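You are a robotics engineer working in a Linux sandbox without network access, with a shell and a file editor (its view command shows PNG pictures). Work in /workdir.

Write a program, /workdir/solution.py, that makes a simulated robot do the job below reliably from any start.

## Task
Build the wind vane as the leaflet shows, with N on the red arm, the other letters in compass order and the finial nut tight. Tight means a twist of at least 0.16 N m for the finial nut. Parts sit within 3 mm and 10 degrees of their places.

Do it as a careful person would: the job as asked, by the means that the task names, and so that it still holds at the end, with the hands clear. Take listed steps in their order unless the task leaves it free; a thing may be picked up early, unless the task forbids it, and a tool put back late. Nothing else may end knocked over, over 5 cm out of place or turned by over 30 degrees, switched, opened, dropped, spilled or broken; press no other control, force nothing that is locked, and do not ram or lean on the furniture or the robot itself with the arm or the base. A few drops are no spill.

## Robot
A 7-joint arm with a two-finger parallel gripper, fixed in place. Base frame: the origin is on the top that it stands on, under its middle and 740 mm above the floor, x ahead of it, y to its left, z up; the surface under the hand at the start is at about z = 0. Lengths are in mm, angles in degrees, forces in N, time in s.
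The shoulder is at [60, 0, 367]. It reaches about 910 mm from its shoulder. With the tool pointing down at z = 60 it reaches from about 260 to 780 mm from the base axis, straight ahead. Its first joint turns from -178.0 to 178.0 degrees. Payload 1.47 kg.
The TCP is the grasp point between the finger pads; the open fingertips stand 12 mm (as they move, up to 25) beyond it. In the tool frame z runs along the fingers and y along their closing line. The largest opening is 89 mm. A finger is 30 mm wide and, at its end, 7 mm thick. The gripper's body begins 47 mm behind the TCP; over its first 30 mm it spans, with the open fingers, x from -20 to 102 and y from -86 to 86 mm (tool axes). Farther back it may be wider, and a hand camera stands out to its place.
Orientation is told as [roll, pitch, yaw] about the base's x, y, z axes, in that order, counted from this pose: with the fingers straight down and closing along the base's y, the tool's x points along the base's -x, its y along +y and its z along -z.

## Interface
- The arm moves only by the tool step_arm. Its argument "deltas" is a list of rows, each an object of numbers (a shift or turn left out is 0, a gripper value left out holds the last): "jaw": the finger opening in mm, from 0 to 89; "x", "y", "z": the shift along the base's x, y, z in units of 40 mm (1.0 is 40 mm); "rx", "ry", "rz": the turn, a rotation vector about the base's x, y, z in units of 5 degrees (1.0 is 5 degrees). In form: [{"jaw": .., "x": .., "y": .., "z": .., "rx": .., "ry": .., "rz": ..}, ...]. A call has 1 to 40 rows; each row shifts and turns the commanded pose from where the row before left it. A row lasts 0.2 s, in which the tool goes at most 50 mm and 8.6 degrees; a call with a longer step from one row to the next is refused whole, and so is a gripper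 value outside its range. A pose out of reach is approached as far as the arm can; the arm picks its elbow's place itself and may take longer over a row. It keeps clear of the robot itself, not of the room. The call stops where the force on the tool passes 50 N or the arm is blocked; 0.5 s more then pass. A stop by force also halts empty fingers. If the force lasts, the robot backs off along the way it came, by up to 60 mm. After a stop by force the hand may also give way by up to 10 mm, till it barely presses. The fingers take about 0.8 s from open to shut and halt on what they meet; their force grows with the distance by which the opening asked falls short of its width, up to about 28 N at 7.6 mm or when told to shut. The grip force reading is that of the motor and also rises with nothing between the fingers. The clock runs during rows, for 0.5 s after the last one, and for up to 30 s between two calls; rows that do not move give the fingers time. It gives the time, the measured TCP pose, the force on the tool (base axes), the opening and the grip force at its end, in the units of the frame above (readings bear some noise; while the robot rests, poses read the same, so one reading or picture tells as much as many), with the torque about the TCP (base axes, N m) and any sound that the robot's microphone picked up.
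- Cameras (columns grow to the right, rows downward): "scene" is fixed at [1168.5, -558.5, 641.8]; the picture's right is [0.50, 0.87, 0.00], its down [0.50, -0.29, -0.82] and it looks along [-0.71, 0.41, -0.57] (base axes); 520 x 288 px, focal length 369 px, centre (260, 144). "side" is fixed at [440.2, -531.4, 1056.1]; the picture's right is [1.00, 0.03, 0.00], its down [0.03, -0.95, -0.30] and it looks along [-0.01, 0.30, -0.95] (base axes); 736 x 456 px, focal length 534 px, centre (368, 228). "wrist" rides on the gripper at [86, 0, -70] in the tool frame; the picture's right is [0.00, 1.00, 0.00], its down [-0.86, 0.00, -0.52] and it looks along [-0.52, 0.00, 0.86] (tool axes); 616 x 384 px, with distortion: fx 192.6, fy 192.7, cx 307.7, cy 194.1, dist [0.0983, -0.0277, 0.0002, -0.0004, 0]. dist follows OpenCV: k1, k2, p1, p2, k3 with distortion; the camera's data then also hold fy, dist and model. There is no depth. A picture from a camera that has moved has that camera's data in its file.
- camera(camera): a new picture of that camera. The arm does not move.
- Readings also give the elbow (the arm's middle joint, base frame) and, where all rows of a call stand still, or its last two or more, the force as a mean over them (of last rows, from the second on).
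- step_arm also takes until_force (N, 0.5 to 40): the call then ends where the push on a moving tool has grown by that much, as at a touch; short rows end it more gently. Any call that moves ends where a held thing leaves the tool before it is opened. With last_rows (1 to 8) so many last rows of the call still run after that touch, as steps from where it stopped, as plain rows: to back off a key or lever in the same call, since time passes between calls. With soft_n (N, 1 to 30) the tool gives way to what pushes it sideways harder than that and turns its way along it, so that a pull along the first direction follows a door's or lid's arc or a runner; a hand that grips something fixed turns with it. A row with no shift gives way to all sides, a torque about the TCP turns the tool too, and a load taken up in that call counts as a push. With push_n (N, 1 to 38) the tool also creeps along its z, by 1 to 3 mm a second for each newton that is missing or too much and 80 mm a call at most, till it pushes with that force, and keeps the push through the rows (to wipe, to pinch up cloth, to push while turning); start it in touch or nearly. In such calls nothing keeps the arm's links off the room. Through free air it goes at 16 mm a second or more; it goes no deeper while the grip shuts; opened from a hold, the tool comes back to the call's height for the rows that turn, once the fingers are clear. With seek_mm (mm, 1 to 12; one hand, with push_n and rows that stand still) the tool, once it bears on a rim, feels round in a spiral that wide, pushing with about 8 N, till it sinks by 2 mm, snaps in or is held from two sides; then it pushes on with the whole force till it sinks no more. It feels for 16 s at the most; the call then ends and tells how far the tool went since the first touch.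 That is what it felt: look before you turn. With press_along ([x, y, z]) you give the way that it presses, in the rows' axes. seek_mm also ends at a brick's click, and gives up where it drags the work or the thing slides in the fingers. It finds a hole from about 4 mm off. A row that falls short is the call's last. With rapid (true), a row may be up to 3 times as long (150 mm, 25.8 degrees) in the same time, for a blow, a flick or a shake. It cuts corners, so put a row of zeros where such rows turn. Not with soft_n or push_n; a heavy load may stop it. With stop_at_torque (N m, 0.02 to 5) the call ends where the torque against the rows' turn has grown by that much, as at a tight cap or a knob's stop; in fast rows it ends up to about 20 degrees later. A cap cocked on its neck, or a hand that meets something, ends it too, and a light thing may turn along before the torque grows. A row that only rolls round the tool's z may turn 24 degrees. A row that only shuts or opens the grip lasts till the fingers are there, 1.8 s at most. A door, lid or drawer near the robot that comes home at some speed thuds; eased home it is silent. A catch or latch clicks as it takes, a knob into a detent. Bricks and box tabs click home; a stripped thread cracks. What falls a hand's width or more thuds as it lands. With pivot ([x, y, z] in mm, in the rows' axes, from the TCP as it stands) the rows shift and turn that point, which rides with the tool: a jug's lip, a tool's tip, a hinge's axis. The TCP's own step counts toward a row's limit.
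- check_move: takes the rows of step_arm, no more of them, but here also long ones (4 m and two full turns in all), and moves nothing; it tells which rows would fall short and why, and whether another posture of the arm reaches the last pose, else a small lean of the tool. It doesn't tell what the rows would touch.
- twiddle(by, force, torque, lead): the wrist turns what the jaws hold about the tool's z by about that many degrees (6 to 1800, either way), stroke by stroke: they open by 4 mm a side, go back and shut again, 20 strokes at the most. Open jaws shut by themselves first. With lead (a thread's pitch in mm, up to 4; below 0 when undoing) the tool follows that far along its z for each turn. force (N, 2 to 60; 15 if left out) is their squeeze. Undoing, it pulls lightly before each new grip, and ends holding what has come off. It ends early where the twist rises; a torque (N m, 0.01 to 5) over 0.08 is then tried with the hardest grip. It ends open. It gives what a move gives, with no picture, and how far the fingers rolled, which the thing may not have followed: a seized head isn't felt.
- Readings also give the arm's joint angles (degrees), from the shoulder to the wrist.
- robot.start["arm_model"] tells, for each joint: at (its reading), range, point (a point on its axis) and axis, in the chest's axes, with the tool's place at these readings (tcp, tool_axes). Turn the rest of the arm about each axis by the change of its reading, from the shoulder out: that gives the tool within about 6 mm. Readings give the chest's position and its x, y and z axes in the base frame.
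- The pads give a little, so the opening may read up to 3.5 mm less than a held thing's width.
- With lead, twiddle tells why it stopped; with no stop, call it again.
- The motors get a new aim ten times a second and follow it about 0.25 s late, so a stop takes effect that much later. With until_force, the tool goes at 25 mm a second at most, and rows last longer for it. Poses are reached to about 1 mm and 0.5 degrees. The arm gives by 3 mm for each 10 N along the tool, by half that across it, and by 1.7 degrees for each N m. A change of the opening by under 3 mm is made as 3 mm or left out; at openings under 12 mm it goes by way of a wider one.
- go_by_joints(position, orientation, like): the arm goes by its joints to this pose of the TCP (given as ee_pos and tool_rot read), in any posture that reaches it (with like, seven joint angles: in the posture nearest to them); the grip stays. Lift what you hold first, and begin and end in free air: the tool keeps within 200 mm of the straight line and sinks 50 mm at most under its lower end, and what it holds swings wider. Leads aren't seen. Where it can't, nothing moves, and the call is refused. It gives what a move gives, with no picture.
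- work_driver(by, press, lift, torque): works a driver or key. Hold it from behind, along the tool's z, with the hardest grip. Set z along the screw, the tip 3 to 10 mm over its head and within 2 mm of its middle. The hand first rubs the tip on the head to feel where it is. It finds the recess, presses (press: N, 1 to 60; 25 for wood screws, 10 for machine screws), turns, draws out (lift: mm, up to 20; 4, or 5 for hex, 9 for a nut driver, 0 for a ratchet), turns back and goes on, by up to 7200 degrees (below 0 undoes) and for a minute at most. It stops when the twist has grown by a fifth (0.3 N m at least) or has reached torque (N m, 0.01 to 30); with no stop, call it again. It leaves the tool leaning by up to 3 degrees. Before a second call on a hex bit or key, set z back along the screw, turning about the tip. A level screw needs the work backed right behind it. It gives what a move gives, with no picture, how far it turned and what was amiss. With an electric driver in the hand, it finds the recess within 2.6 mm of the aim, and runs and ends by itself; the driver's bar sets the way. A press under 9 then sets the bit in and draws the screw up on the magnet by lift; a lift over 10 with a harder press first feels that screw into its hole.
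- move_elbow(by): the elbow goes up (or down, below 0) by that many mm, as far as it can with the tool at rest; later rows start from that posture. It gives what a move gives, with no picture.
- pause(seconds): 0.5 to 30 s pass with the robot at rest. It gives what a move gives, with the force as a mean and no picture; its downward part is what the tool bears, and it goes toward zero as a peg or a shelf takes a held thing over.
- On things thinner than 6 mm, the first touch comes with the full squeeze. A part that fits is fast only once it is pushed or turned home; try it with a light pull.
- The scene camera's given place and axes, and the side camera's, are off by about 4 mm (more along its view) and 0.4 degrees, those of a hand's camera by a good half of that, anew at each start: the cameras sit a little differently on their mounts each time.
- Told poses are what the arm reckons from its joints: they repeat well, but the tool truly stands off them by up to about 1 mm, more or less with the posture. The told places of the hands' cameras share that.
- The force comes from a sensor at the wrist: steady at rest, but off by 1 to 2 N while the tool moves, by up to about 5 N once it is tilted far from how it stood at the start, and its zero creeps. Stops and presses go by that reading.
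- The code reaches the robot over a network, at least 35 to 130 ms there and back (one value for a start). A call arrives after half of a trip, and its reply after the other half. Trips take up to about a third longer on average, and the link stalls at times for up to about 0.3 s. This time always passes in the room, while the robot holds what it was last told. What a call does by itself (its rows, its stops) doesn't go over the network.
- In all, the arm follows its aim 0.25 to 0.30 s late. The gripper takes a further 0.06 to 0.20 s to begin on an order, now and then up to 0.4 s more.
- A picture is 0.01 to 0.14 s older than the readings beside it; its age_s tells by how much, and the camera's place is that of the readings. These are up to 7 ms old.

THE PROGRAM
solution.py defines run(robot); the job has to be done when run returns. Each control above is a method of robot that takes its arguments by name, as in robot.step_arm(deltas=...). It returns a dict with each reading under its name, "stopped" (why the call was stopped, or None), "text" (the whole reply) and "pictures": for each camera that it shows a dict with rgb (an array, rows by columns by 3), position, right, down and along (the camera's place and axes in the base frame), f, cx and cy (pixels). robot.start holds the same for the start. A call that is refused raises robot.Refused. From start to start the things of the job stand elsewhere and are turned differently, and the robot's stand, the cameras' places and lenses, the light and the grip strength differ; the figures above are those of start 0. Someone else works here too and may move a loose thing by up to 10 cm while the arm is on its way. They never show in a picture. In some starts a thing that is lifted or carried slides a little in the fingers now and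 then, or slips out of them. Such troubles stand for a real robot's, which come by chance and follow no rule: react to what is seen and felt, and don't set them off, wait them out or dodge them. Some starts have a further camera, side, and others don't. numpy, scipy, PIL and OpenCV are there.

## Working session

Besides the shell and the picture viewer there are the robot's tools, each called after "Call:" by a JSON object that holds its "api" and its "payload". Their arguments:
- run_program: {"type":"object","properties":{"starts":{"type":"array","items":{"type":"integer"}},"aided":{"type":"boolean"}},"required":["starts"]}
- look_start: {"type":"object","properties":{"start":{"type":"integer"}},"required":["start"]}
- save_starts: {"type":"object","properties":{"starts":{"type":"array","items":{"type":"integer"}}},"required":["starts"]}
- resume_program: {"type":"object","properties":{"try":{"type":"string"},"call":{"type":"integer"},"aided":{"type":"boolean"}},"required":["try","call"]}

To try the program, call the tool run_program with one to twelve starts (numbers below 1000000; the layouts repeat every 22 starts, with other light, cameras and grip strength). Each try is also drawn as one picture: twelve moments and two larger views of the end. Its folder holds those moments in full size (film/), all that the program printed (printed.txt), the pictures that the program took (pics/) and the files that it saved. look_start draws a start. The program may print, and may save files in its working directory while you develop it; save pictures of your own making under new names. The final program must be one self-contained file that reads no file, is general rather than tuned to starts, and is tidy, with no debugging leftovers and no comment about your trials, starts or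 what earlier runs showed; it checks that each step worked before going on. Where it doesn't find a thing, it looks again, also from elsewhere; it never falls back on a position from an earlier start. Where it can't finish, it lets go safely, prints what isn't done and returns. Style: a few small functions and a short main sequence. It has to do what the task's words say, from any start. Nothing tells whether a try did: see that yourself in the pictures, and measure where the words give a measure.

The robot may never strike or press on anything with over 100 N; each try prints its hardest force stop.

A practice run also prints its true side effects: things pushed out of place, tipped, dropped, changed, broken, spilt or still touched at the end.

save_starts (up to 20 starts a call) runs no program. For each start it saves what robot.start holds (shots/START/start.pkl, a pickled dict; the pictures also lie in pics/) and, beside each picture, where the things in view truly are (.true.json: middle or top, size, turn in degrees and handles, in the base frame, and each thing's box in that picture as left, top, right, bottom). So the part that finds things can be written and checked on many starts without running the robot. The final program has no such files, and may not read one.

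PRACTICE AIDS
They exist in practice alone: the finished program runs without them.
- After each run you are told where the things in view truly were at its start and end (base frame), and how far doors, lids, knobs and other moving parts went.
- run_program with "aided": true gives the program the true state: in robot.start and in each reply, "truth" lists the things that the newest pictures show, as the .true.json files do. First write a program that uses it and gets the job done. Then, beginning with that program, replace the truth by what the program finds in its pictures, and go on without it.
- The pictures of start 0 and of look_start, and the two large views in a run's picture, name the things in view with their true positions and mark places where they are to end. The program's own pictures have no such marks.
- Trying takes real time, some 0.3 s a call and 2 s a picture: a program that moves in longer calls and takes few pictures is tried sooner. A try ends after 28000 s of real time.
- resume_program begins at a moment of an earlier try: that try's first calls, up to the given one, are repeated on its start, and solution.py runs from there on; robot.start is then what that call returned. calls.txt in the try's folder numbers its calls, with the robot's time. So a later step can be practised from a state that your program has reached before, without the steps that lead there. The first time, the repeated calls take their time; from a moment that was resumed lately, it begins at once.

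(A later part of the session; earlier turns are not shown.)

```bash
cd /workdir; cat src/00_head.py src/10_shapes.py src/20_reach.py
```

```text
"""Builds the wind vane of the leaflet.

Every thing on the bench has a model made of convex pieces, which is fitted to the hand
camera's pictures. Grasps and paths are planned against these models. Each part is looked at,
picked, looked at in the hand, felt onto its seat and looked at again. Lengths are in mm,
angles in degrees; a pose is a 4 x 4 matrix in the base frame.
"""
from collections import Counter, namedtuple
from contextlib import suppress
from functools import cache, cached_property
from itertools import islice, product

import cv2
import numpy as np
from scipy.sparse.csgraph import dijkstra
from scipy.spatial import ConvexHull, cKDTree
from scipy.spatial.transform import Rotation

X, Y, Z = np.eye(3)
inverse, norm = np.linalg.inv, np.linalg.norm
RANDOM = np.random.default_rng(1)


class Trouble(Exception):
    """A step did not work out."""


# ---------------------------------------------------------------- poses

def unit(v):
    return v / (norm(v, axis=-1, keepdims=True) + 1e-12)


def spin(axis, degrees):
    """Rotation matrices about the x, y or z axis (0, 1, 2)."""
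    angle = np.radians(degrees)
    i, j = (axis + 1) % 3, (axis + 2) % 3
    R = np.zeros(np.shape(angle) + (3, 3))
    R[..., axis, axis] = 1
    R[..., i, i] = R[..., j, j] = np.cos(angle)
    R[..., j, i], R[..., i, j] = np.sin(angle), -np.sin(angle)
    return R


def pose(at=(0, 0, 0), R=np.eye(3)):
    T = np.zeros(np.broadcast_shapes(np.shape(at)[:-1], R.shape[:-2]) + (4, 4))
    T[..., :3, :3], T[..., :3, 3], T[..., 3, 3] = R, at, 1
    return T


def yawed(degrees):
    return pose(R=spin(2, degrees))


def shifted(T, by):
    return pose(by) @ T


def backed(tool, by):
    return tool @ pose(-by * Z)


def apply(T, points):
    return points @ T[..., :3, :3].swapaxes(-1, -2) + T[..., None, :3, 3]


def turn_matrix(vector):
    return Rotation.from_rotvec(vector, degrees=True).as_matrix()


def turn_between(A, B):
    """The rotation vector, in base axes, that turns pose A into pose B."""
    return Rotation.from_matrix(B[..., :3, :3] @ A[..., :3, :3].swapaxes(-1, -2)).as_rotvec(degrees=True)


def gap(A, B):
    """Distance and angle between two poses."""
    return norm(A[..., :3, 3] - B[..., :3, 3], axis=-1), norm(turn_between(A, B), axis=-1)


def heading(v):
    return np.degrees(np.arctan2(v[1], v[0]))


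def between(A, B, step, turn):
    """Evenly spaced poses from A (left out) to B."""
    count = int(np.ceil(max(*np.divide(gap(A, B), (step, turn)), 1)))
    shift, vector = B[:3, 3] - A[:3, 3], turn_between(A, B)
    return [pose(A[:3, 3] + t * shift, turn_matrix(t * vector) @ A[:3, :3])
            for t in np.arange(1, count + 1) / count]


# ---------------------------------------------------------------- models of the things

def box(x, y, z):
    return np.array(list(product(x, y, z)), float)


def lathe(*rings, sides=32):
    """A round solid about z from (radius, height) rings."""
    angles = np.arange(sides) * 2 * np.pi / sides
    return np.array([(r * np.cos(a), r * np.sin(a), z) for r, z in rings for a in angles])


def plate(outline, thickness):
    """A flat piece with its outline in x and z."""
    return np.array([(x, y * thickness / 2, z) for x, z in outline for y in (-1, 1)])


def strokes(*lines):
    """The pen strokes of a letter, with its foot."""
    nib = lathe((3, 0), sides=10)[:, :2]
    return [box((-15, 15), (-9, 9), (0, 16))] + [
        plate(np.vstack([nib + a, nib + b]), 5) for line in lines for a, b in zip(line, line[1:])]


def skin(piece, spacing):
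    """Points all over the surface of a convex piece."""
    points = []
    for corners in piece[ConvexHull(piece, qhull_options='QJ').simplices]:
        sides = norm(np.roll(corners, 1, 0) - np.roll(corners, 2, 0), axis=1)
        a, b, c = corners[np.argsort(sides)]
        u, v = np.meshgrid(*[np.linspace(0, 1, int(1.5 * s / spacing) + 2) for s in (sides.max(), sides.min())])
        points.append(a + u.reshape(-1, 1) * (b - a + v.reshape(-1, 1) * (c - b)))
    return thinned(np.vstack(points), spacing)


def thinned(points, spacing):
    return points[np.unique(np.round(points / spacing) @ [1, 1e3, 1e6], return_index=True)[1]]


PEG_RADIUS, TAB_RADIUS, ARM_TOP, MAST_FOOT, MAST_TOP = 18, 105, 14, 50, 146
PEG_ANGLES = (30, 150, 270)
TABS = {'N': (0, 1), 'E': (1, 0), 'W': (-1, 0), 'S': (0, -1)}
S_LINE = [(9.8 * np.cos(a), 7.8 + 7.9 * np.sin(a)) for a in np.radians(np.linspace(25, 245, 7))]
S_LINE = np.vstack([S_LINE, np.negative(S_LINE)[::-1]]) + (0, 34.5)
PEG = np.vstack([box((-3, 3), (-3, 3), (8, 17.5)), box((-2.1, 2.1), (-2.1, 2.1), [19.5])])
CUP = lathe((17.9, -1.5), *[(17.9 * np.cos(a), 17.9 * np.sin(a)) for a in np.radians([0, 15, 30, 45, 60, 75, 88])], sides=24)
PIECES = {
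    'N': strokes([(-11, 18), (-11, 51), (11, 18), (11, 51)]),
    'E': strokes([(10, 51), (-9, 51), (-9, 18), (10, 18)], [(-9, 34.5), (6, 34.5)]),
    'S': strokes(S_LINE),
    'W': strokes([(-15.6, 51), (-8, 18), (0, 44.3), (8, 18), (15.6, 51)]),
    'bearing': [lathe((12.9, 0.3), (12.9, 9.7)),
                *[lathe((r, -0.3 * i), (r, 10 + 0.3 * i)) for i, r in enumerate((9.8, 6.7, 4.3))]],
    'hub': [lathe((27.1, 0), (27.1, 8)), lathe((7.5, 8), (7.5, 22)), lathe((4.3, -0.3), (4.3, 22.3)),
            *[(PEG + PEG_RADIUS * X) @ spin(2, a).T for a in PEG_ANGLES]],
    'scoop': [box((-7.8, 7.8), (-7.6, 7.6), (0, 14)), box((-3.3, 3.3), (-3.3, 3.3), (-0.3, 14.3)),
              box((7, 38), (-2.7, 1.8), (5.1, 12.7)), CUP @ spin(0, -90).T + (51.7, -5.8, 18.9)],
    'cover': [lathe((27.2, 0), (27.2, 4.5), (11, 8)), lathe((9.6, 8), (9.6, 30)), lathe((4.5, 29), (4.5, 30.3))],
    'vane': [lathe((9.7, 0), (9.7, 22)), box((-42, 67), (-1.9, 1.9), (9.3, 14.3)),
             lathe((10.2, 67), (0.5, 103), sides=16) @ spin(1, 90).T + 11 * Z,
             plate([(-34, 12.6), (-46, 4.4), (-63, 1.4), (-87, 5.8), (-105, 12.3), (-105, 19.7),
                    (-90.5, 27), (-60.5, 32), (-44.5, 25)], 2.6),
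             plate([(-90.5, 27), (-85.3, 36), (-66, 41), (-60.5, 32)], 2.6),
             plate([(-105, 12.3), (-121, 3.8), (-116, 18.5), (-105, 19.7)], 2.6),
             plate([(-105, 12.3), (-116, 18.5), (-121.5, 34), (-105, 19.7)], 2.6)],
    'nut': [lathe((14.1, 4), (14.1, 14)), lathe((8.5, 0), (8.5, 4)), lathe((11.3, 14), (0.5, 28.6))],
    'cross': [box((-123, 123), (-15.5, 15.5), (0, 13.5)), box((-15.5, 15.5), (-123, 123), (0, 13.5)),
              lathe((43.4, 0), (43.4, 16)), lathe((15.2, 16), (11, MAST_FOOT)),
              lathe((4, MAST_FOOT), (4, MAST_TOP), sides=12),
              *[box((-6.4, 6.4), (-2.4, 2.4), (13, 25.4)) + np.multiply((*way, 0), TAB_RADIUS)
                for way in TABS.values()]],
    'board': [box((-55, 55), (-90, 90), (0, 12)),
              *[piece + y * Y for y in (-60, 0, 60)
                for piece in (box((-38, -32), (-3, 3), (12, 20)), box((-14, -6), (-12, 12), (12, 17)))]],
    'rest': [box((-100, 100), (-20, 20), (0, 12)), lathe((3.5, 12), (3.5, 24), sides=8) + 10 * X],
    'leaflet': [np.array([(x, y + back, z) for x in (-210, 210) for y, z in ((-97, 1), (54, 265))
                          for back in (0, 1)], float)],
    'stand': [box((-148, 143), (-138, 223), (62, 108)), lathe((115, 0), (115, 70)),
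              lathe((75, 100), (75, 420)) + (60, 0, 0), lathe((50, 100), (50, 900)) + (-110, 175, 0)],
    'walls': [box((-680, 680), (480, 485), (0, 170)), box((-700, -695), (-500, 500), (0, 900))],
}


def kind(name):
    return name.split()[0]


def without(things, *names):
    return {name: T for name, T in things.items() if name not in names}


@cache
def surface(name):
    size = np.ptp(np.vstack(PIECES[kind(name)]), axis=0)
    return np.vstack([skin(piece, np.clip(np.median(size) / 45, 2, 12)) for piece in PIECES[kind(name)]])


# ---------------------------------------------------------------- the robot's shape and reach

SHOULDER = np.array([60, 0, 367.])
UPPER, FORE, HAND = np.array([(52.5, 0, 293), (-77.5, 0, 342.5), (-76, 0, 246.8)])
JOINT_MIN = np.array([-168, -100, -168, 36, -168, -88, -168])
JOINT_MAX = np.array([168, 100, 168, 174, 168, 135, 168])
DOWN = np.diag([-1., 1, -1])


def frames(q):
    """The poses of the seven joints in the postures q; the last is the tool's."""
    R, at, found = np.eye(3), SHOULDER, []
    for i, link in enumerate((0 * Z, 0 * Z, 0 * Z, UPPER, FORE, 0 * Z, HAND)):
        at = at + R @ link
        R = R @ spin(2 - i % 2, q[..., i] + 180 * (i == 6))
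        found.append(pose(at, R))
    return np.stack(found, -3)


def warp(q, offsets):
    """What turns a pose that is reckoned from the joint readings q into the true one."""
    return frames(q + offsets)[6] @ inverse(frames(np.array(q))[6])


def postures(tool):
    """Postures that reach a pose, for many angles of the last joint."""
    q7 = np.arange(JOINT_MIN[6], JOINT_MAX[6], 3.)
    R6 = tool[:3, :3] @ spin(2, 180 - q7)
    span = tool[:3, 3] - R6 @ HAND - SHOULDER
    bend = ((span ** 2).sum(1) - UPPER @ UPPER - FORE @ FORE) / (2 * norm(UPPER) * norm(FORE))
    q4 = np.degrees(np.arccos(np.clip(bend, -1, 1)) + np.arccos(unit(UPPER) @ unit(FORE)))
    sin, _, cos = unit(spin(1, -q4) @ UPPER + FORE).T[..., None]
    u, y6 = unit(span), R6[:, :, 1]
    rise = (u * y6).sum(1, keepdims=True)
    across = unit(y6 - u * rise)
    share = -cos / sin * rise / np.sqrt(np.maximum(1 - rise ** 2, 1e-9))
    found = []
    for side, flip in product((1, -1), (1, -1)):
        aside = side * np.sqrt(np.clip(1 - share ** 2, 0, 1)) * np.cross(u, across)
        z4 = cos * u + sin * (share * across + aside)
        x4 = (u - cos * z4) / sin
        R4 = np.stack([x4, np.cross(z4, x4), z4], -1)
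        R3, W = R4 @ spin(1, -q4), R4.swapaxes(1, 2) @ R6
        q1, q3 = np.arctan2(flip * R3[:, 1, 2], flip * R3[:, 0, 2]), np.arctan2(flip * R3[:, 2, 1], -flip * R3[:, 2, 0])
        q5, q6 = np.arctan2(-W[:, 0, 1], W[:, 1, 1]), np.arctan2(-W[:, 2, 0], W[:, 2, 2])
        q2 = flip * np.arccos(np.clip(R3[:, 2, 2], -1, 1))
        q = np.column_stack([*np.degrees([q1, q2, q3]), q4, *np.degrees([q5, q6]), q7])
        found.append(q[(abs(bend) < 1) & (abs(share[:, 0]) < 1) & (slack(q) > 0)])
    return np.vstack(found)


def slack(q):
    """How far the joints are from their limits."""
    return np.minimum(q - JOINT_MIN, JOINT_MAX - q).min(-1)


def in_reach(tools):
    x, y, z = np.einsum('...i,...ij->j...', SHOULDER - tools[..., :3, 3], tools[..., :3, :3])
    return np.hypot(np.hypot(x, y) + HAND[0], z + HAND[2]) < 640


def track(q, goal):
    """The postures that q turn into when the tool goes to a goal nearby with the least motion."""
    for _ in range(3):
        F = frames(q)
        axes = np.stack([F[:, i, :3, 2 - i % 2] for i in range(7)], 1)
        J = np.dstack([np.cross(axes, F[:, 6:, :3, 3] - F[:, :, :3, 3]), 300 * axes])
        miss = np.hstack([goal[..., :3, 3] - F[:, 6, :3, 3], 300 * np.radians(turn_between(F[:, 6], goal))])
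        q = q + np.degrees(J @ np.linalg.solve(J.swapaxes(1, 2) @ J + 25 * np.eye(6), miss[..., None]))[..., 0]
    return q


def tip(opening):
    """How far the fingertips stand beyond the TCP."""
    return np.sqrt(55 ** 2 - (opening / 2 - 9) ** 2) - 29.6


def balls(x, y, z, radius):
    return np.array([(*at, radius) for at in product(x, y, z)], float)


CAMERA = balls([90], [0], [-83], 30)
BODY = np.vstack([
    balls((-16, 16), range(-32, 33, 8), [-49], 6), balls((-4, 4), (-32, -16, 0, 16, 32), [-65], 20),
    balls([0], (-16, 16), (-105, -130, -155, -180), 42),
    balls([-44], [0], (-100, -115), 22), CAMERA, balls([60], [0], [-108], 22)])
LINKS = {2: np.vstack([balls([0], [0], [190], 68), balls([52], (-35, 35), [293], 70)]),
         3: np.vstack([balls([-77], [0], (40, 90, 140), 58), balls([-30], [-65], (0, 40, 80), 58)]),
         4: np.vstack([balls([0], [0], (-165, -125, -40, 0), 54), balls([0], [-55], (-110, -70, -30, 5), 52)]),
         6: balls([0], [0], (-215, -250, -280), 52)}


@cache
def hand_balls(opening):
    """The hand as balls in the tool's frame: rows of x, y, z and radius."""
    side, end, both = opening / 2, tip(opening), np.array([-1, 1])
    return np.vstack([
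        BODY, balls(np.linspace(-12.5, 12.5, 6), both * (side + 3.5), end - 3.5 - 5 * np.arange(8), 3.5),
        balls((-3, 3), both * (side + 6.5), end - 17.5 - 7 * np.arange(5), 6.5),
        balls([0], both * (side + 20), [end - 56], 15), balls([0], both * (0.7 * side + 41), (end - 68, end - 85), 15)])


def load_balls(name, held):
    points = thinned(apply(held, surface(name)), 7)
    return np.column_stack([points, np.full(len(points), 2)])


def lowest(poses, shape):
    return (poses[..., 2, :3] @ shape[:, :3].T - shape[:, 3]).min(-1) + poses[..., 2, 3]


class Space:
    """The free room among some things, above a floor."""

    def __init__(self, things, floor=0):
        self.tree = cKDTree(np.vstack([apply(T, surface(name)) for name, T in things.items()]))
        self.floor = floor

    def room(self, poses, shape):
        """The gap round a shape of balls, for each of its poses; it is told up to 20 mm."""
        gaps = np.full(poses.shape[:-2], 20.)
        for group in filter(len, (shape[shape[:, 3] < 10], shape[shape[:, 3] >= 10])):
            centres = apply(poses, group[:, :3])
            near = self.tree.query(centres, distance_upper_bound=group[:, 3].max() + 20)[0]
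            gaps = np.minimum(gaps, (np.minimum(near, centres[..., 2] - self.floor) - group[:, 3]).min(-1))
        return gaps

    def arm_room(self, q):
        F = frames(q)
        upper_arm = apply(F[..., 2, :, :], LINKS[2][:, :3])[..., None, :]
        body = apply(F[..., 6, :, :], BODY[::3, :3])[..., None, :, :]
        return np.min([norm(upper_arm - body, axis=-1).min((-1, -2)) - 140,
                       *[self.room(F[..., i, :, :], shape) for i, shape in LINKS.items()]], 0)

    def ways(self, *path):
        """The postures from which the arm can follow a path, and how awkward each one is."""
        first = q = postures(path[0])
        ease = slack(q)
        for A, B in zip(path, path[1:] + path[-1:]):
            for goal in between(A, B, 30, 10) if len(q) else ():
                q = track(q, goal)
                ease = np.where(gap(frames(q)[:, 6], goal)[0] < 0.5, np.minimum(ease, slack(q)), 0)
            good = (ease > 0) & (self.arm_room(q) > 10)
            first, q, ease = first[good], q[good], ease[good]
        good = self.arm_room(first) > 10
        first, ease = first[good], ease[good]
        return first, 6 * np.maximum(20 - ease, 0) + 1.5 * np.maximum(abs(first[:, 1]) - 70, 0)


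def joint_steps(a, b, degrees):
    """Evenly spaced postures from a (left out) to b."""
    count = int((abs(b - a) * (1, 1, 1, 1, 0.7, 0.7, 0.5)).max() / degrees) + 1
    return np.linspace(a, b, count + 1)[1:]


def route(space, shape, start, goals, awkward, floor):
    """Postures that lead from start to one of the goals by free, straight moves of the joints."""
    if not len(goals):
        raise Trouble('out of reach')
    weights, ends = np.array([1.2, 1.5, 1, 1, 0.7, 0.7, 0.4]), frames(np.array([start, goals[0]]))[:, 6]

    def room(q):
        """Away from both ends the hand also keeps above the floor, under which things may have been moved."""
        tools = frames(q)[:, 6]
        funnel = lowest(ends, shape) - 25 + 0.6 * norm(tools[:, None, :2, 3] - ends[:, :2, 3], axis=-1)
        return np.min([space.arm_room(q), space.room(tools, shape), lowest(tools, shape) - funnel.min(1).clip(max=floor)], 0)

    def free(a, b, widening):
        """A move may begin or end in a narrow place, but has to keep clear in between."""
        steps = joint_steps(nodes[a], nodes[b], 1.2)
        gone = widening * np.arange(len(steps))
        needed = np.minimum(margin[a] + gone, margin[b] + gone[::-1]).clip(max=12)
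        return all((room(steps[::stride]) > needed[::stride]).all() for stride in (-6, 1))

    best = np.argsort(norm((goals - start) * weights, axis=1) + awkward)[:36:3]
    layers = [np.vstack([start, goals[best]])]
    for _ in range(5):
        layers.append(track(layers[-1], shifted(frames(layers[-1])[:, 6], 45 * Z)))
    mixed = layers[3][0] + RANDOM.random((300, 1)) * (RANDOM.choice(layers[3][1:], 300) - layers[3][0])
    vias = np.vstack([*layers[1:], track(layers[0], backed(frames(layers[0])[:, 6], 45)),
                      mixed + RANDOM.normal(0, 22, mixed.shape)])
    nodes = np.vstack([layers[0], vias[(slack(vias) > -5) & (room(vias) > 16)]])
    margin = room(nodes) - 2
    for widening in (0.6, 0):
        lengths, checked = norm((nodes[:, None] - nodes) * weights, axis=2) + 20, set()
        for _ in range(300):
            far, before = dijkstra(lengths, indices=0, return_predecessors=True)
            path = [1 + np.argmin(far[1:1 + len(best)] + awkward[best])]
            if np.isinf(far[path[0]]):
                break
            while path[0]:
                path.insert(0, before[path[0]])
            for a, b in set(zip(path, path[1:])) - checked:
                checked.add((a, b))
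                lengths[a, b] *= free(a, b, widening)
            if lengths[path[:-1], path[1:]].all():
                return nodes[path]
    raise Trouble('no free way for the arm')
```

```bash
cd /workdir; cat src/30_grips.py src/35_seats.py src/40_arm.py src/45_viewpoints.py
```

```text
# ---------------------------------------------------------------- ways to hold and to move a part

# tool: its pose in the frame of the held part; aim: the same before the jaws have squared the part up.
Hold = namedtuple('Hold', 'tool aim width opening cost')
# place: where the part is let go; end: the pose that it then settles into.
Plan = namedtuple('Plan', 'hold place end')


def round_sites(height, width, depths, cost=0):
    return [(height * Z, spin(2, a) @ Y, width, depths, cost) for a in range(0, 180, 15)]


def letter_sites(width):
    return [(34 * Z, Y, 5, (14, 9, 4), 0), (10 * Z, Y, 18, (6, 4), 10), (10 * Z, X, 30, (6, 4), 15),
            *[((0, y, 14), X, 30, (3, 1.5), 35) for y in (-5.3, 5.3)],
            *[(46 * Z, X, width, (8,), 40)] * (width > 0)]


# Where a part can be pinched: middle, closing line, width, how deep the pads go (best first), cost.
SITES = {
    'N': letter_sites(28), 'E': letter_sites(25), 'W': letter_sites(0), 'S': letter_sites(25),
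    'bearing': round_sites(5.2, 26, (3.5,)),
    'hub': round_sites(5.2, 54, (3.5,)),
    'scoop': [(7 * Z, Y, 15, (5, 3.5), 0), (7 * Z, Z, 14, (5, 3.5), 0), ((21, 0, 9), Z, 7.6, (4,), 20),
              *[((51.7, y, 18.9), spin(1, a) @ X, 35.6, depths, cost + abs(a)) for a in (-60, -30, 0, 12, 24, 60, 90)
                for y, depths, cost in ((-5.5, (7, 5.5, 4), 5), (-2.5, (3,), 65))]],
    'cover': round_sites(19, 19, (8, 5)) + round_sites(2, 54, (7, 3.5), 30),
    'vane': [(12 * Z, Y, 20, (8, 4), 0), (17.5 * Z, Y, 20, (4,), 25), (11 * Z, Z, 22, (6, 4), 20), (20 * Z, X, 20, (3.5,), 50)],
    'nut': round_sites(9, 28, (6, 4)) + round_sites(11, 28, (3,), 30),
}
FIRM, HOVER = 62, 45


@cache
def holds(part):
    """All holds of a kind of part in which only the pads touch it, as arrays."""
    own, found = Space({part: pose()}, -np.inf), []
    for middle, across, width, depths, cost in SITES[part]:
        ahead = unit(np.cross(across, np.cross(across, Z + 1e-6 * X)))
        for sign, side, depth in product((1, -1), (0, -6, 6, -10, 10, -12.5, 12.5), depths):
            axes = np.column_stack([np.cross(sign * across, ahead), sign * across, ahead])
            tools = pose(middle, axes @ spin(1, np.arange(0, 360, 10))) @ pose((side, 0, depth - tip(width)))
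            tools = tools[own.room(tools, hand_balls(width + 3)) > 1]
            found += [(T, T, width, width + 12, cost + abs(side) + 2 * (depths[0] - depth)) for T in tools]
    return Hold(*map(np.array, zip(*found)))


def some(options, rows):
    return Hold(*[column[rows] for column in options])


def with_skewed(part, lying):
    """The holds of a part, and those that come at a thin place askew, so that the jaws turn it."""
    options = [holds(part)]
    thin = some(options[0], options[0].width < 10)
    pinch = (thin.tool @ pose(18 * Z))[:, :3, 3]
    for turn in (-36, -18, 18, 36):
        aims = pose(pinch, turn_matrix(turn * lying[2, :3])) @ shifted(thin.tool, -pinch)
        skewed = thin._replace(aim=aims, opening=thin.opening + 24, cost=thin.cost + 40 + abs(turn))
        options.append(some(skewed, Space({part: pose()}, -np.inf).room(aims, hand_balls(40)) > 2))
    return Hold(*map(np.concatenate, zip(*options)))


def lean(tools):
    return np.degrees(np.arccos(np.clip(-tools[..., 2, 2], -1, 1)))


def pose_cost(tools, width):
    """Low for a tool that stands steeply, with level pads and its camera above; endless out of reach or in the bench."""
    x, y, z, height = np.moveaxis(tools[..., 2, :], -1, 0)
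    tips = height + (tip(width) - 3.5) * z - 12.5 * abs(x) - (width / 2 + 3.5) * abs(y) - 3.5
    cost = lean(tools) ** 2 / 120 + 25 * abs(y) + 30 * np.maximum(-x, 0)
    return np.where(in_reach(tools) & (lean(tools) < 72) & (tips > 1) & (lowest(tools, CAMERA) > 5), cost, np.inf)


def squeeze_cost(space, tools, options):
    """Low for holds with room for the hand, both open and shut; endless for those without."""
    cost = np.full(len(tools), np.inf)
    for width, opening in set(zip(options.width, options.opening)):
        rows = np.flatnonzero((options.width == width) & (options.opening == opening))
        for shape, least in ((BODY, 5), (hand_balls(width), 1), (hand_balls(opening), 1)):
            room = space.room(tools[rows], shape)
            rows, room = rows[room > least], room[room > least]
        cost[rows] = 5 * np.maximum(5 - room, 0)
    return cost


def passable(space, hold, path):
    """Whether the open hand and the arm can follow a path."""
    swept = np.array([tool for A, B in zip(path, path[1:]) for tool in between(A, B, 10, 10)])
    return space.room(swept, hand_balls(hold.opening)).min() > 1 and len(space.ways(*path)[0]) > 0


def pick_path(space, name, hold, lying):
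    """The way to a hold and on with the part: straight up, or else back from under something. None without one."""
    tool, load = lying @ hold.aim, load_balls(name, inverse(hold.aim))
    lifted = shifted(tool, 14 * Z)
    ends = sorted([shifted(tool, HOVER * Z), backed(lifted, HOVER)],
                  key=lambda end: -min(space.room(np.array(between(lifted, end, 8, 8)), load).min(), 0))
    paths = [(backed(tool, HOVER), tool, lifted, end) for end in ends]
    return next((path for path in paths if passable(space, hold, path)), None)


def place_path(tool, drop):
    return shifted(tool, drop * Z), tool, backed(tool, HOVER)


def usable(space, options, lying):
    """The holds that the hand has room for where the part lies."""
    options = some(options, np.isfinite(pose_cost(lying @ options.aim, options.width)))
    tools = lying @ options.aim
    options = options._replace(cost=options.cost + pose_cost(tools, options.width) + squeeze_cost(space, tools, options))
    return some(options, np.isfinite(options.cost))


def plans(things, name, options, drop, places, ends, extra=0):
    """Plans that the arm can manage, one for each end and the best first. A part not among the things is in hand."""
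    space = Space(without(things, name))
    options = usable(space, options, things[name]) if name in things else options
    pickable = cache(lambda row: name not in things or pick_path(space, name, some(options, row), things[name]))
    cost = options.cost[:, None] + extra + np.array([pose_cost(place @ options.tool, options.width) for place in places]).T
    for _ in range(8):
        rows, spots = np.nonzero(np.isfinite(cost))
        best = np.argsort(cost[rows, spots])[:1500]
        rows, spots = rows[best], spots[best]
        tools = places[spots] @ options.tool[rows]
        total, cost[rows, spots] = cost[rows, spots] + squeeze_cost(space, tools, some(options, rows)), np.inf
        while np.isfinite(total).any():
            i = total.argmin()
            hold, spot = some(options, rows[i]), spots[i]
            alike = np.less(np.transpose(gap(hold.aim, options.aim)), (7, 5)).all(1)
            if not pickable(rows[i]):
                cost[alike] = total[alike[rows]] = np.inf
            elif not passable(space, hold, place_path(tools[i], drop)):
                cost[alike, spot] = total[alike[rows] & (spots == spot)] = np.inf
            else:
                yield Plan(hold, places[spot], ends[spot])
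                same = (ends == ends[spot]).all((1, 2))
                cost[:, same] = total[same[spots]] = np.inf


# ---------------------------------------------------------------- where the parts go

STEPS = ['N', 'E', 'W', 'S', 'bearing', 'hub', 'scoop 1', 'scoop 2', 'scoop 3', 'cover', 'vane', 'nut']
HEIGHTS = {'bearing': 50, 'hub': 60, 'cover': 82, 'vane': 112, 'nut': 134}
TURNS = {**dict.fromkeys('NES', [0]), 'W': [0, 180], 'hub': [0, 120, 240], 'vane': [0]}
TILTS = {'bearing': [45], 'hub': [40, 60], 'cover': [40, 60], 'nut': [20]}
SIDES = {'cover': 125, 'nut': 90}
CLEAR, THREAD, FORK, NUT_TORQUE = 10, 12, 13, 0.22
BENCH = (-500, 540), (-240, 390)


def carrier(name):
    return 'hub' if kind(name) == 'scoop' else 'cross'


def seats(things, name):
    """The poses in which a part may end, as the leaflet shows it."""
    if kind(name) == 'scoop':
        pegs = things['hub'] @ yawed(PEG_ANGLES) @ pose((PEG_RADIUS, 0, 8))
        others = np.array(list(without(things, name).values()))
        return np.array([peg for peg in pegs if gap(peg, others)[0].min() > 10])
    at = (*np.multiply(TABS[name], TAB_RADIUS), ARM_TOP) if name in TABS else HEIGHTS[name] * Z
    return things['cross'] @ pose(at, spin(2, TURNS.get(name, range(0, 360, 30))))


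def sits(things, name):
    """Whether a part stands on its seat; the hub and what it carries may have turned about the mast."""
    T = inverse(things['cross']) @ things[name]
    if name in TABS:
        return np.less(gap(things[name], seats(things, name)), [[3], [10]]).all(0).any()
    place = (PEG_RADIUS, HEIGHTS['hub'] + 8) if carrier(name) == 'hub' else (0, HEIGHTS[name])
    return norm(np.subtract((norm(T[:2, 3]), T[2, 3]), place)) < 3 and T[2, 2] > np.cos(np.radians(10))


def distance(T, name, U, other):
    return cKDTree(apply(T, surface(name))).query(apply(U, surface(other)))[0].min()


def entry(name):
    """How far above its seat a part first meets its tab, its peg or the mast."""
    return MAST_TOP - HEIGHTS[name] if name in HEIGHTS else 11.5


def direct_plan(things, name):
    """A plan that takes a part from where it lies onto its seat; bearing and nut only need starting."""
    options, places, drop = holds(kind(name)), seats(things, name), entry(name)
    options = some(options, options.cost < FIRM)
    if name in ('bearing', 'nut'):
        places, drop = shifted(places, (drop - 3) * Z), 3
    if name == 'nut':
        options = some(options, (options.tool[:, 2, 2] < -0.999) & (norm(options.tool[:, :2, 3], axis=1) < 0.1))
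    return next(plans(things, name, options, drop + CLEAR, places, places), None)


def free_spots(things, name, near):
    """A few clear places on the bench within easy reach."""
    spots = patch(things['cross'], (-480, 480), (-170, 190), 20).reshape(-1, 3)
    room = Space(without(things, name)).tree.query(spots)[0] - min(bounds(name)[1], 90)
    cost = abs(norm(spots, axis=1) - 500) + 6 * np.maximum(60 - room, 0) + 0.2 * norm(spots - near, axis=1)
    cost[norm(spots - things['cross'][:3, 3], axis=1) < 170] = np.inf
    chosen = []
    for _ in range(3):
        chosen.append(spots[cost.argmin()])
        cost[norm(spots - chosen[-1], axis=1) < 120] = np.inf
    return chosen


def attitudes(part):
    """Ways to right a part on the bench: the turn and the height in which it is let go, and their cost."""
    if part == 'scoop':
        turns = [(spin(0, -roll) @ spin(2, pitch), abs(roll - 90) + abs(pitch))
                 for roll, pitch in [*product([90], (0, 40, -40, 65, -65)), *product((45, 135, 0), [0])]]
    else:
        turns = [(np.eye(3), 0)] + [(spin(0, tilt) @ spin(2, a), 20 + tilt)
                                    for tilt in TILTS.get(part, ()) for a in range(0, 360, 30)]
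    return [(R, height, cost + 8 * height) for height in (0, 6) for R, cost in turns]


def bench_plans(things, name, options, lying, count):
    """Plans that set a part down within easy reach: so many that right it, that lay it on its side, that leave it as it lies."""
    def laid(R, height):
        return pose(height * Z - (*(R @ bounds(name)[0])[:2], (surface(name) @ R[2]).min()), R)

    spots = np.vstack([pose(spot, spin(2, range(0, 360, 30))) for spot in free_spots(things, name, lying[:3, 3])])
    on_side = [(spin(0, SIDES[name]) @ spin(2, a), 0, 0) for a in range(0, 360, 60) if name in SIDES and lying[2, 2] < -0.65]
    for ways in filter(None, (attitudes(kind(name)), on_side, [(lying[:3, :3], 0, 0)])):
        places = spots[:, None] @ [laid(R, height) for R, height, _ in ways]
        costs = [cost for _, _, cost in ways] + RANDOM.uniform(0, 15, (len(spots), 1))
        ends = np.repeat(places[:, 0], len(ways), 0)
        yield from islice(plans(things, name, options, 2 * CLEAR, places.reshape(-1, 4, 4), ends, costs.ravel()), count)


def staging_plan(things, name, onward=direct_plan):
    """A plan that sets a part down so that onward, if given, finds a plan from there."""
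    options, count = with_skewed(kind(name), things[name]), 14 if onward is direct_plan else 5
    for plan in bench_plans(things, name, options, things[name], count):
        if not onward or onward({**things, name: plan.end}, name):
            return plan


def parking_plan(things, name, hold, lying):
    """A plan that sets the held part down."""
    return next(bench_plans(things, name, Hold(*map(np.array, zip(hold))), lying, 1), None)


# ---------------------------------------------------------------- driving the arm

def told_pose(reply):
    return pose(reply['ee_pos'], Rotation.from_euler('xyz', reply['tool_rot'], degrees=True).as_matrix() @ DOWN)


class Arm:
    """The arm with its newest readings, which are corrected by the offsets of its joints."""

    def __init__(self, robot):
        self.robot, self.offsets = robot, np.zeros(7)
        self.note(robot.start)

    def note(self, reply):
        """Takes the readings of a reply and tells why its call was stopped, if it was."""
        self.tool = warp(reply['joint angles'], self.offsets) @ told_pose(reply)
        self.joints = reply['joint angles'] + self.offsets
        self.opening, self.force = reply['gripper_width'], np.array(reply['wrist_force'])
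        self.reply = reply
        return reply['stopped']

    def rows(self, goal, step):
        count = min(len(between(self.tool, goal, step, 6)), 40)
        change = np.r_[(goal - self.tool)[:3, 3] / 40, turn_between(self.tool, goal) / 5] / count
        return [dict(zip(('x', 'y', 'z', 'rx', 'ry', 'rz'), change.tolist()))] * count

    def move(self, goal, step=20, **options):
        """Goes straight to a pose."""
        return self.note(self.robot.step_arm(deltas=self.rows(goal, step), **options))

    def nudge(self, *shifts):
        """Shifts the aim a little, step by step, and rests, so that the force reads true."""
        rows = [dict(zip('xyz', np.divide(shift, 40).tolist())) for shift in shifts]
        return self.note(self.robot.step_arm(deltas=rows + [{}, {}]))

    def rest(self):
        """The force that the sensor reads at rest."""
        self.nudge()
        return self.force

    def circle(self, radius):
        angles = np.linspace(0, 2 * np.pi, 11)
        ring = radius * np.column_stack([np.cos(angles), np.sin(angles), 0 * angles])
        return self.nudge(*np.diff([0 * Z, *ring, 0 * Z], axis=0))

    def jaws(self, opening):
        return self.note(self.robot.step_arm(deltas=[{'jaw': float(min(opening, 89))}]))

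    def empty(self):
        return self.opening < 2

    def holds(self, hold):
        return abs(self.opening - hold.width) < min(4, hold.width / 2)

    def hop(self, q):
        """Goes by the joints to a posture nearby."""
        goal = frames(q - self.offsets)[6]
        angles = Rotation.from_matrix(goal[:3, :3] @ DOWN).as_euler('xyz', degrees=True)
        return self.note(self.robot.go_by_joints(position=goal[:3, 3].tolist(), orientation=angles.tolist(),
                                                 like=(q - self.offsets).tolist()))

    def travel(self, space, shape, *path, floor=50):
        """Goes round everything to the start of a path, in a posture that can follow it."""
        for stride in (45, 30, 20, 12):
            nodes = route(space, shape, self.joints, *space.ways(*path), floor)
            with suppress(self.robot.Refused):
                for a, b in zip(nodes, nodes[1:]):
                    for q in joint_steps(a, b, stride):
                        if stop := self.hop(q):
                            raise Trouble(stop)
                return
        raise Trouble('the robot refuses every way')


def viewpoints(space, arm, mount, target, way, distance, floor):
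    """Tool poses from which the hand camera sees a target from about that way and distance, the best first."""
    count = 3000
    ways = unit(unit(way) + RANDOM.normal(0, 0.9, (count, 3)) * RANDOM.random((count, 1)))
    farther = 1 + 0.9 * RANDOM.random(count) ** 2
    right = unit(np.cross(ways, RANDOM.normal(size=(count, 3))))
    axes = np.stack([right, np.cross(right, ways), -ways], -1) @ spin(0, RANDOM.uniform(-22, -4, count))
    eyes = target + ways * distance * farther[:, None]
    tools = pose(eyes, axes) @ inverse(mount)
    cost = np.degrees(np.arccos(ways @ unit(way))) + 70 * (farther - 1) + lean(tools) ** 2 / 150
    cost += 0.06 * gap(tools, arm.tool)[1]
    hand = hand_balls(round(arm.opening))
    rows = np.flatnonzero(in_reach(tools) & (ways[:, 2] > 0.3) & (lowest(tools, hand) > floor + 15))
    rows = rows[np.argsort(cost[rows])[:600]]
    rows = rows[space.room(tools[rows], hand) > 15]
    sight = np.linspace(eyes[rows], target + 50 * ways[rows], 16)
    rows = rows[space.tree.query(sight, distance_upper_bound=8)[0].min(0) > 7]
    found = []
    for i in rows:
        q, awkward = space.ways(tools[i])
        if len(q):
            found.append((cost[i] + 0.08 * (norm(q - arm.joints, axis=1) + awkward).min(), i))
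        if len(found) == 6:
            break
    return [tools[i] for _, i in sorted(found)]
```

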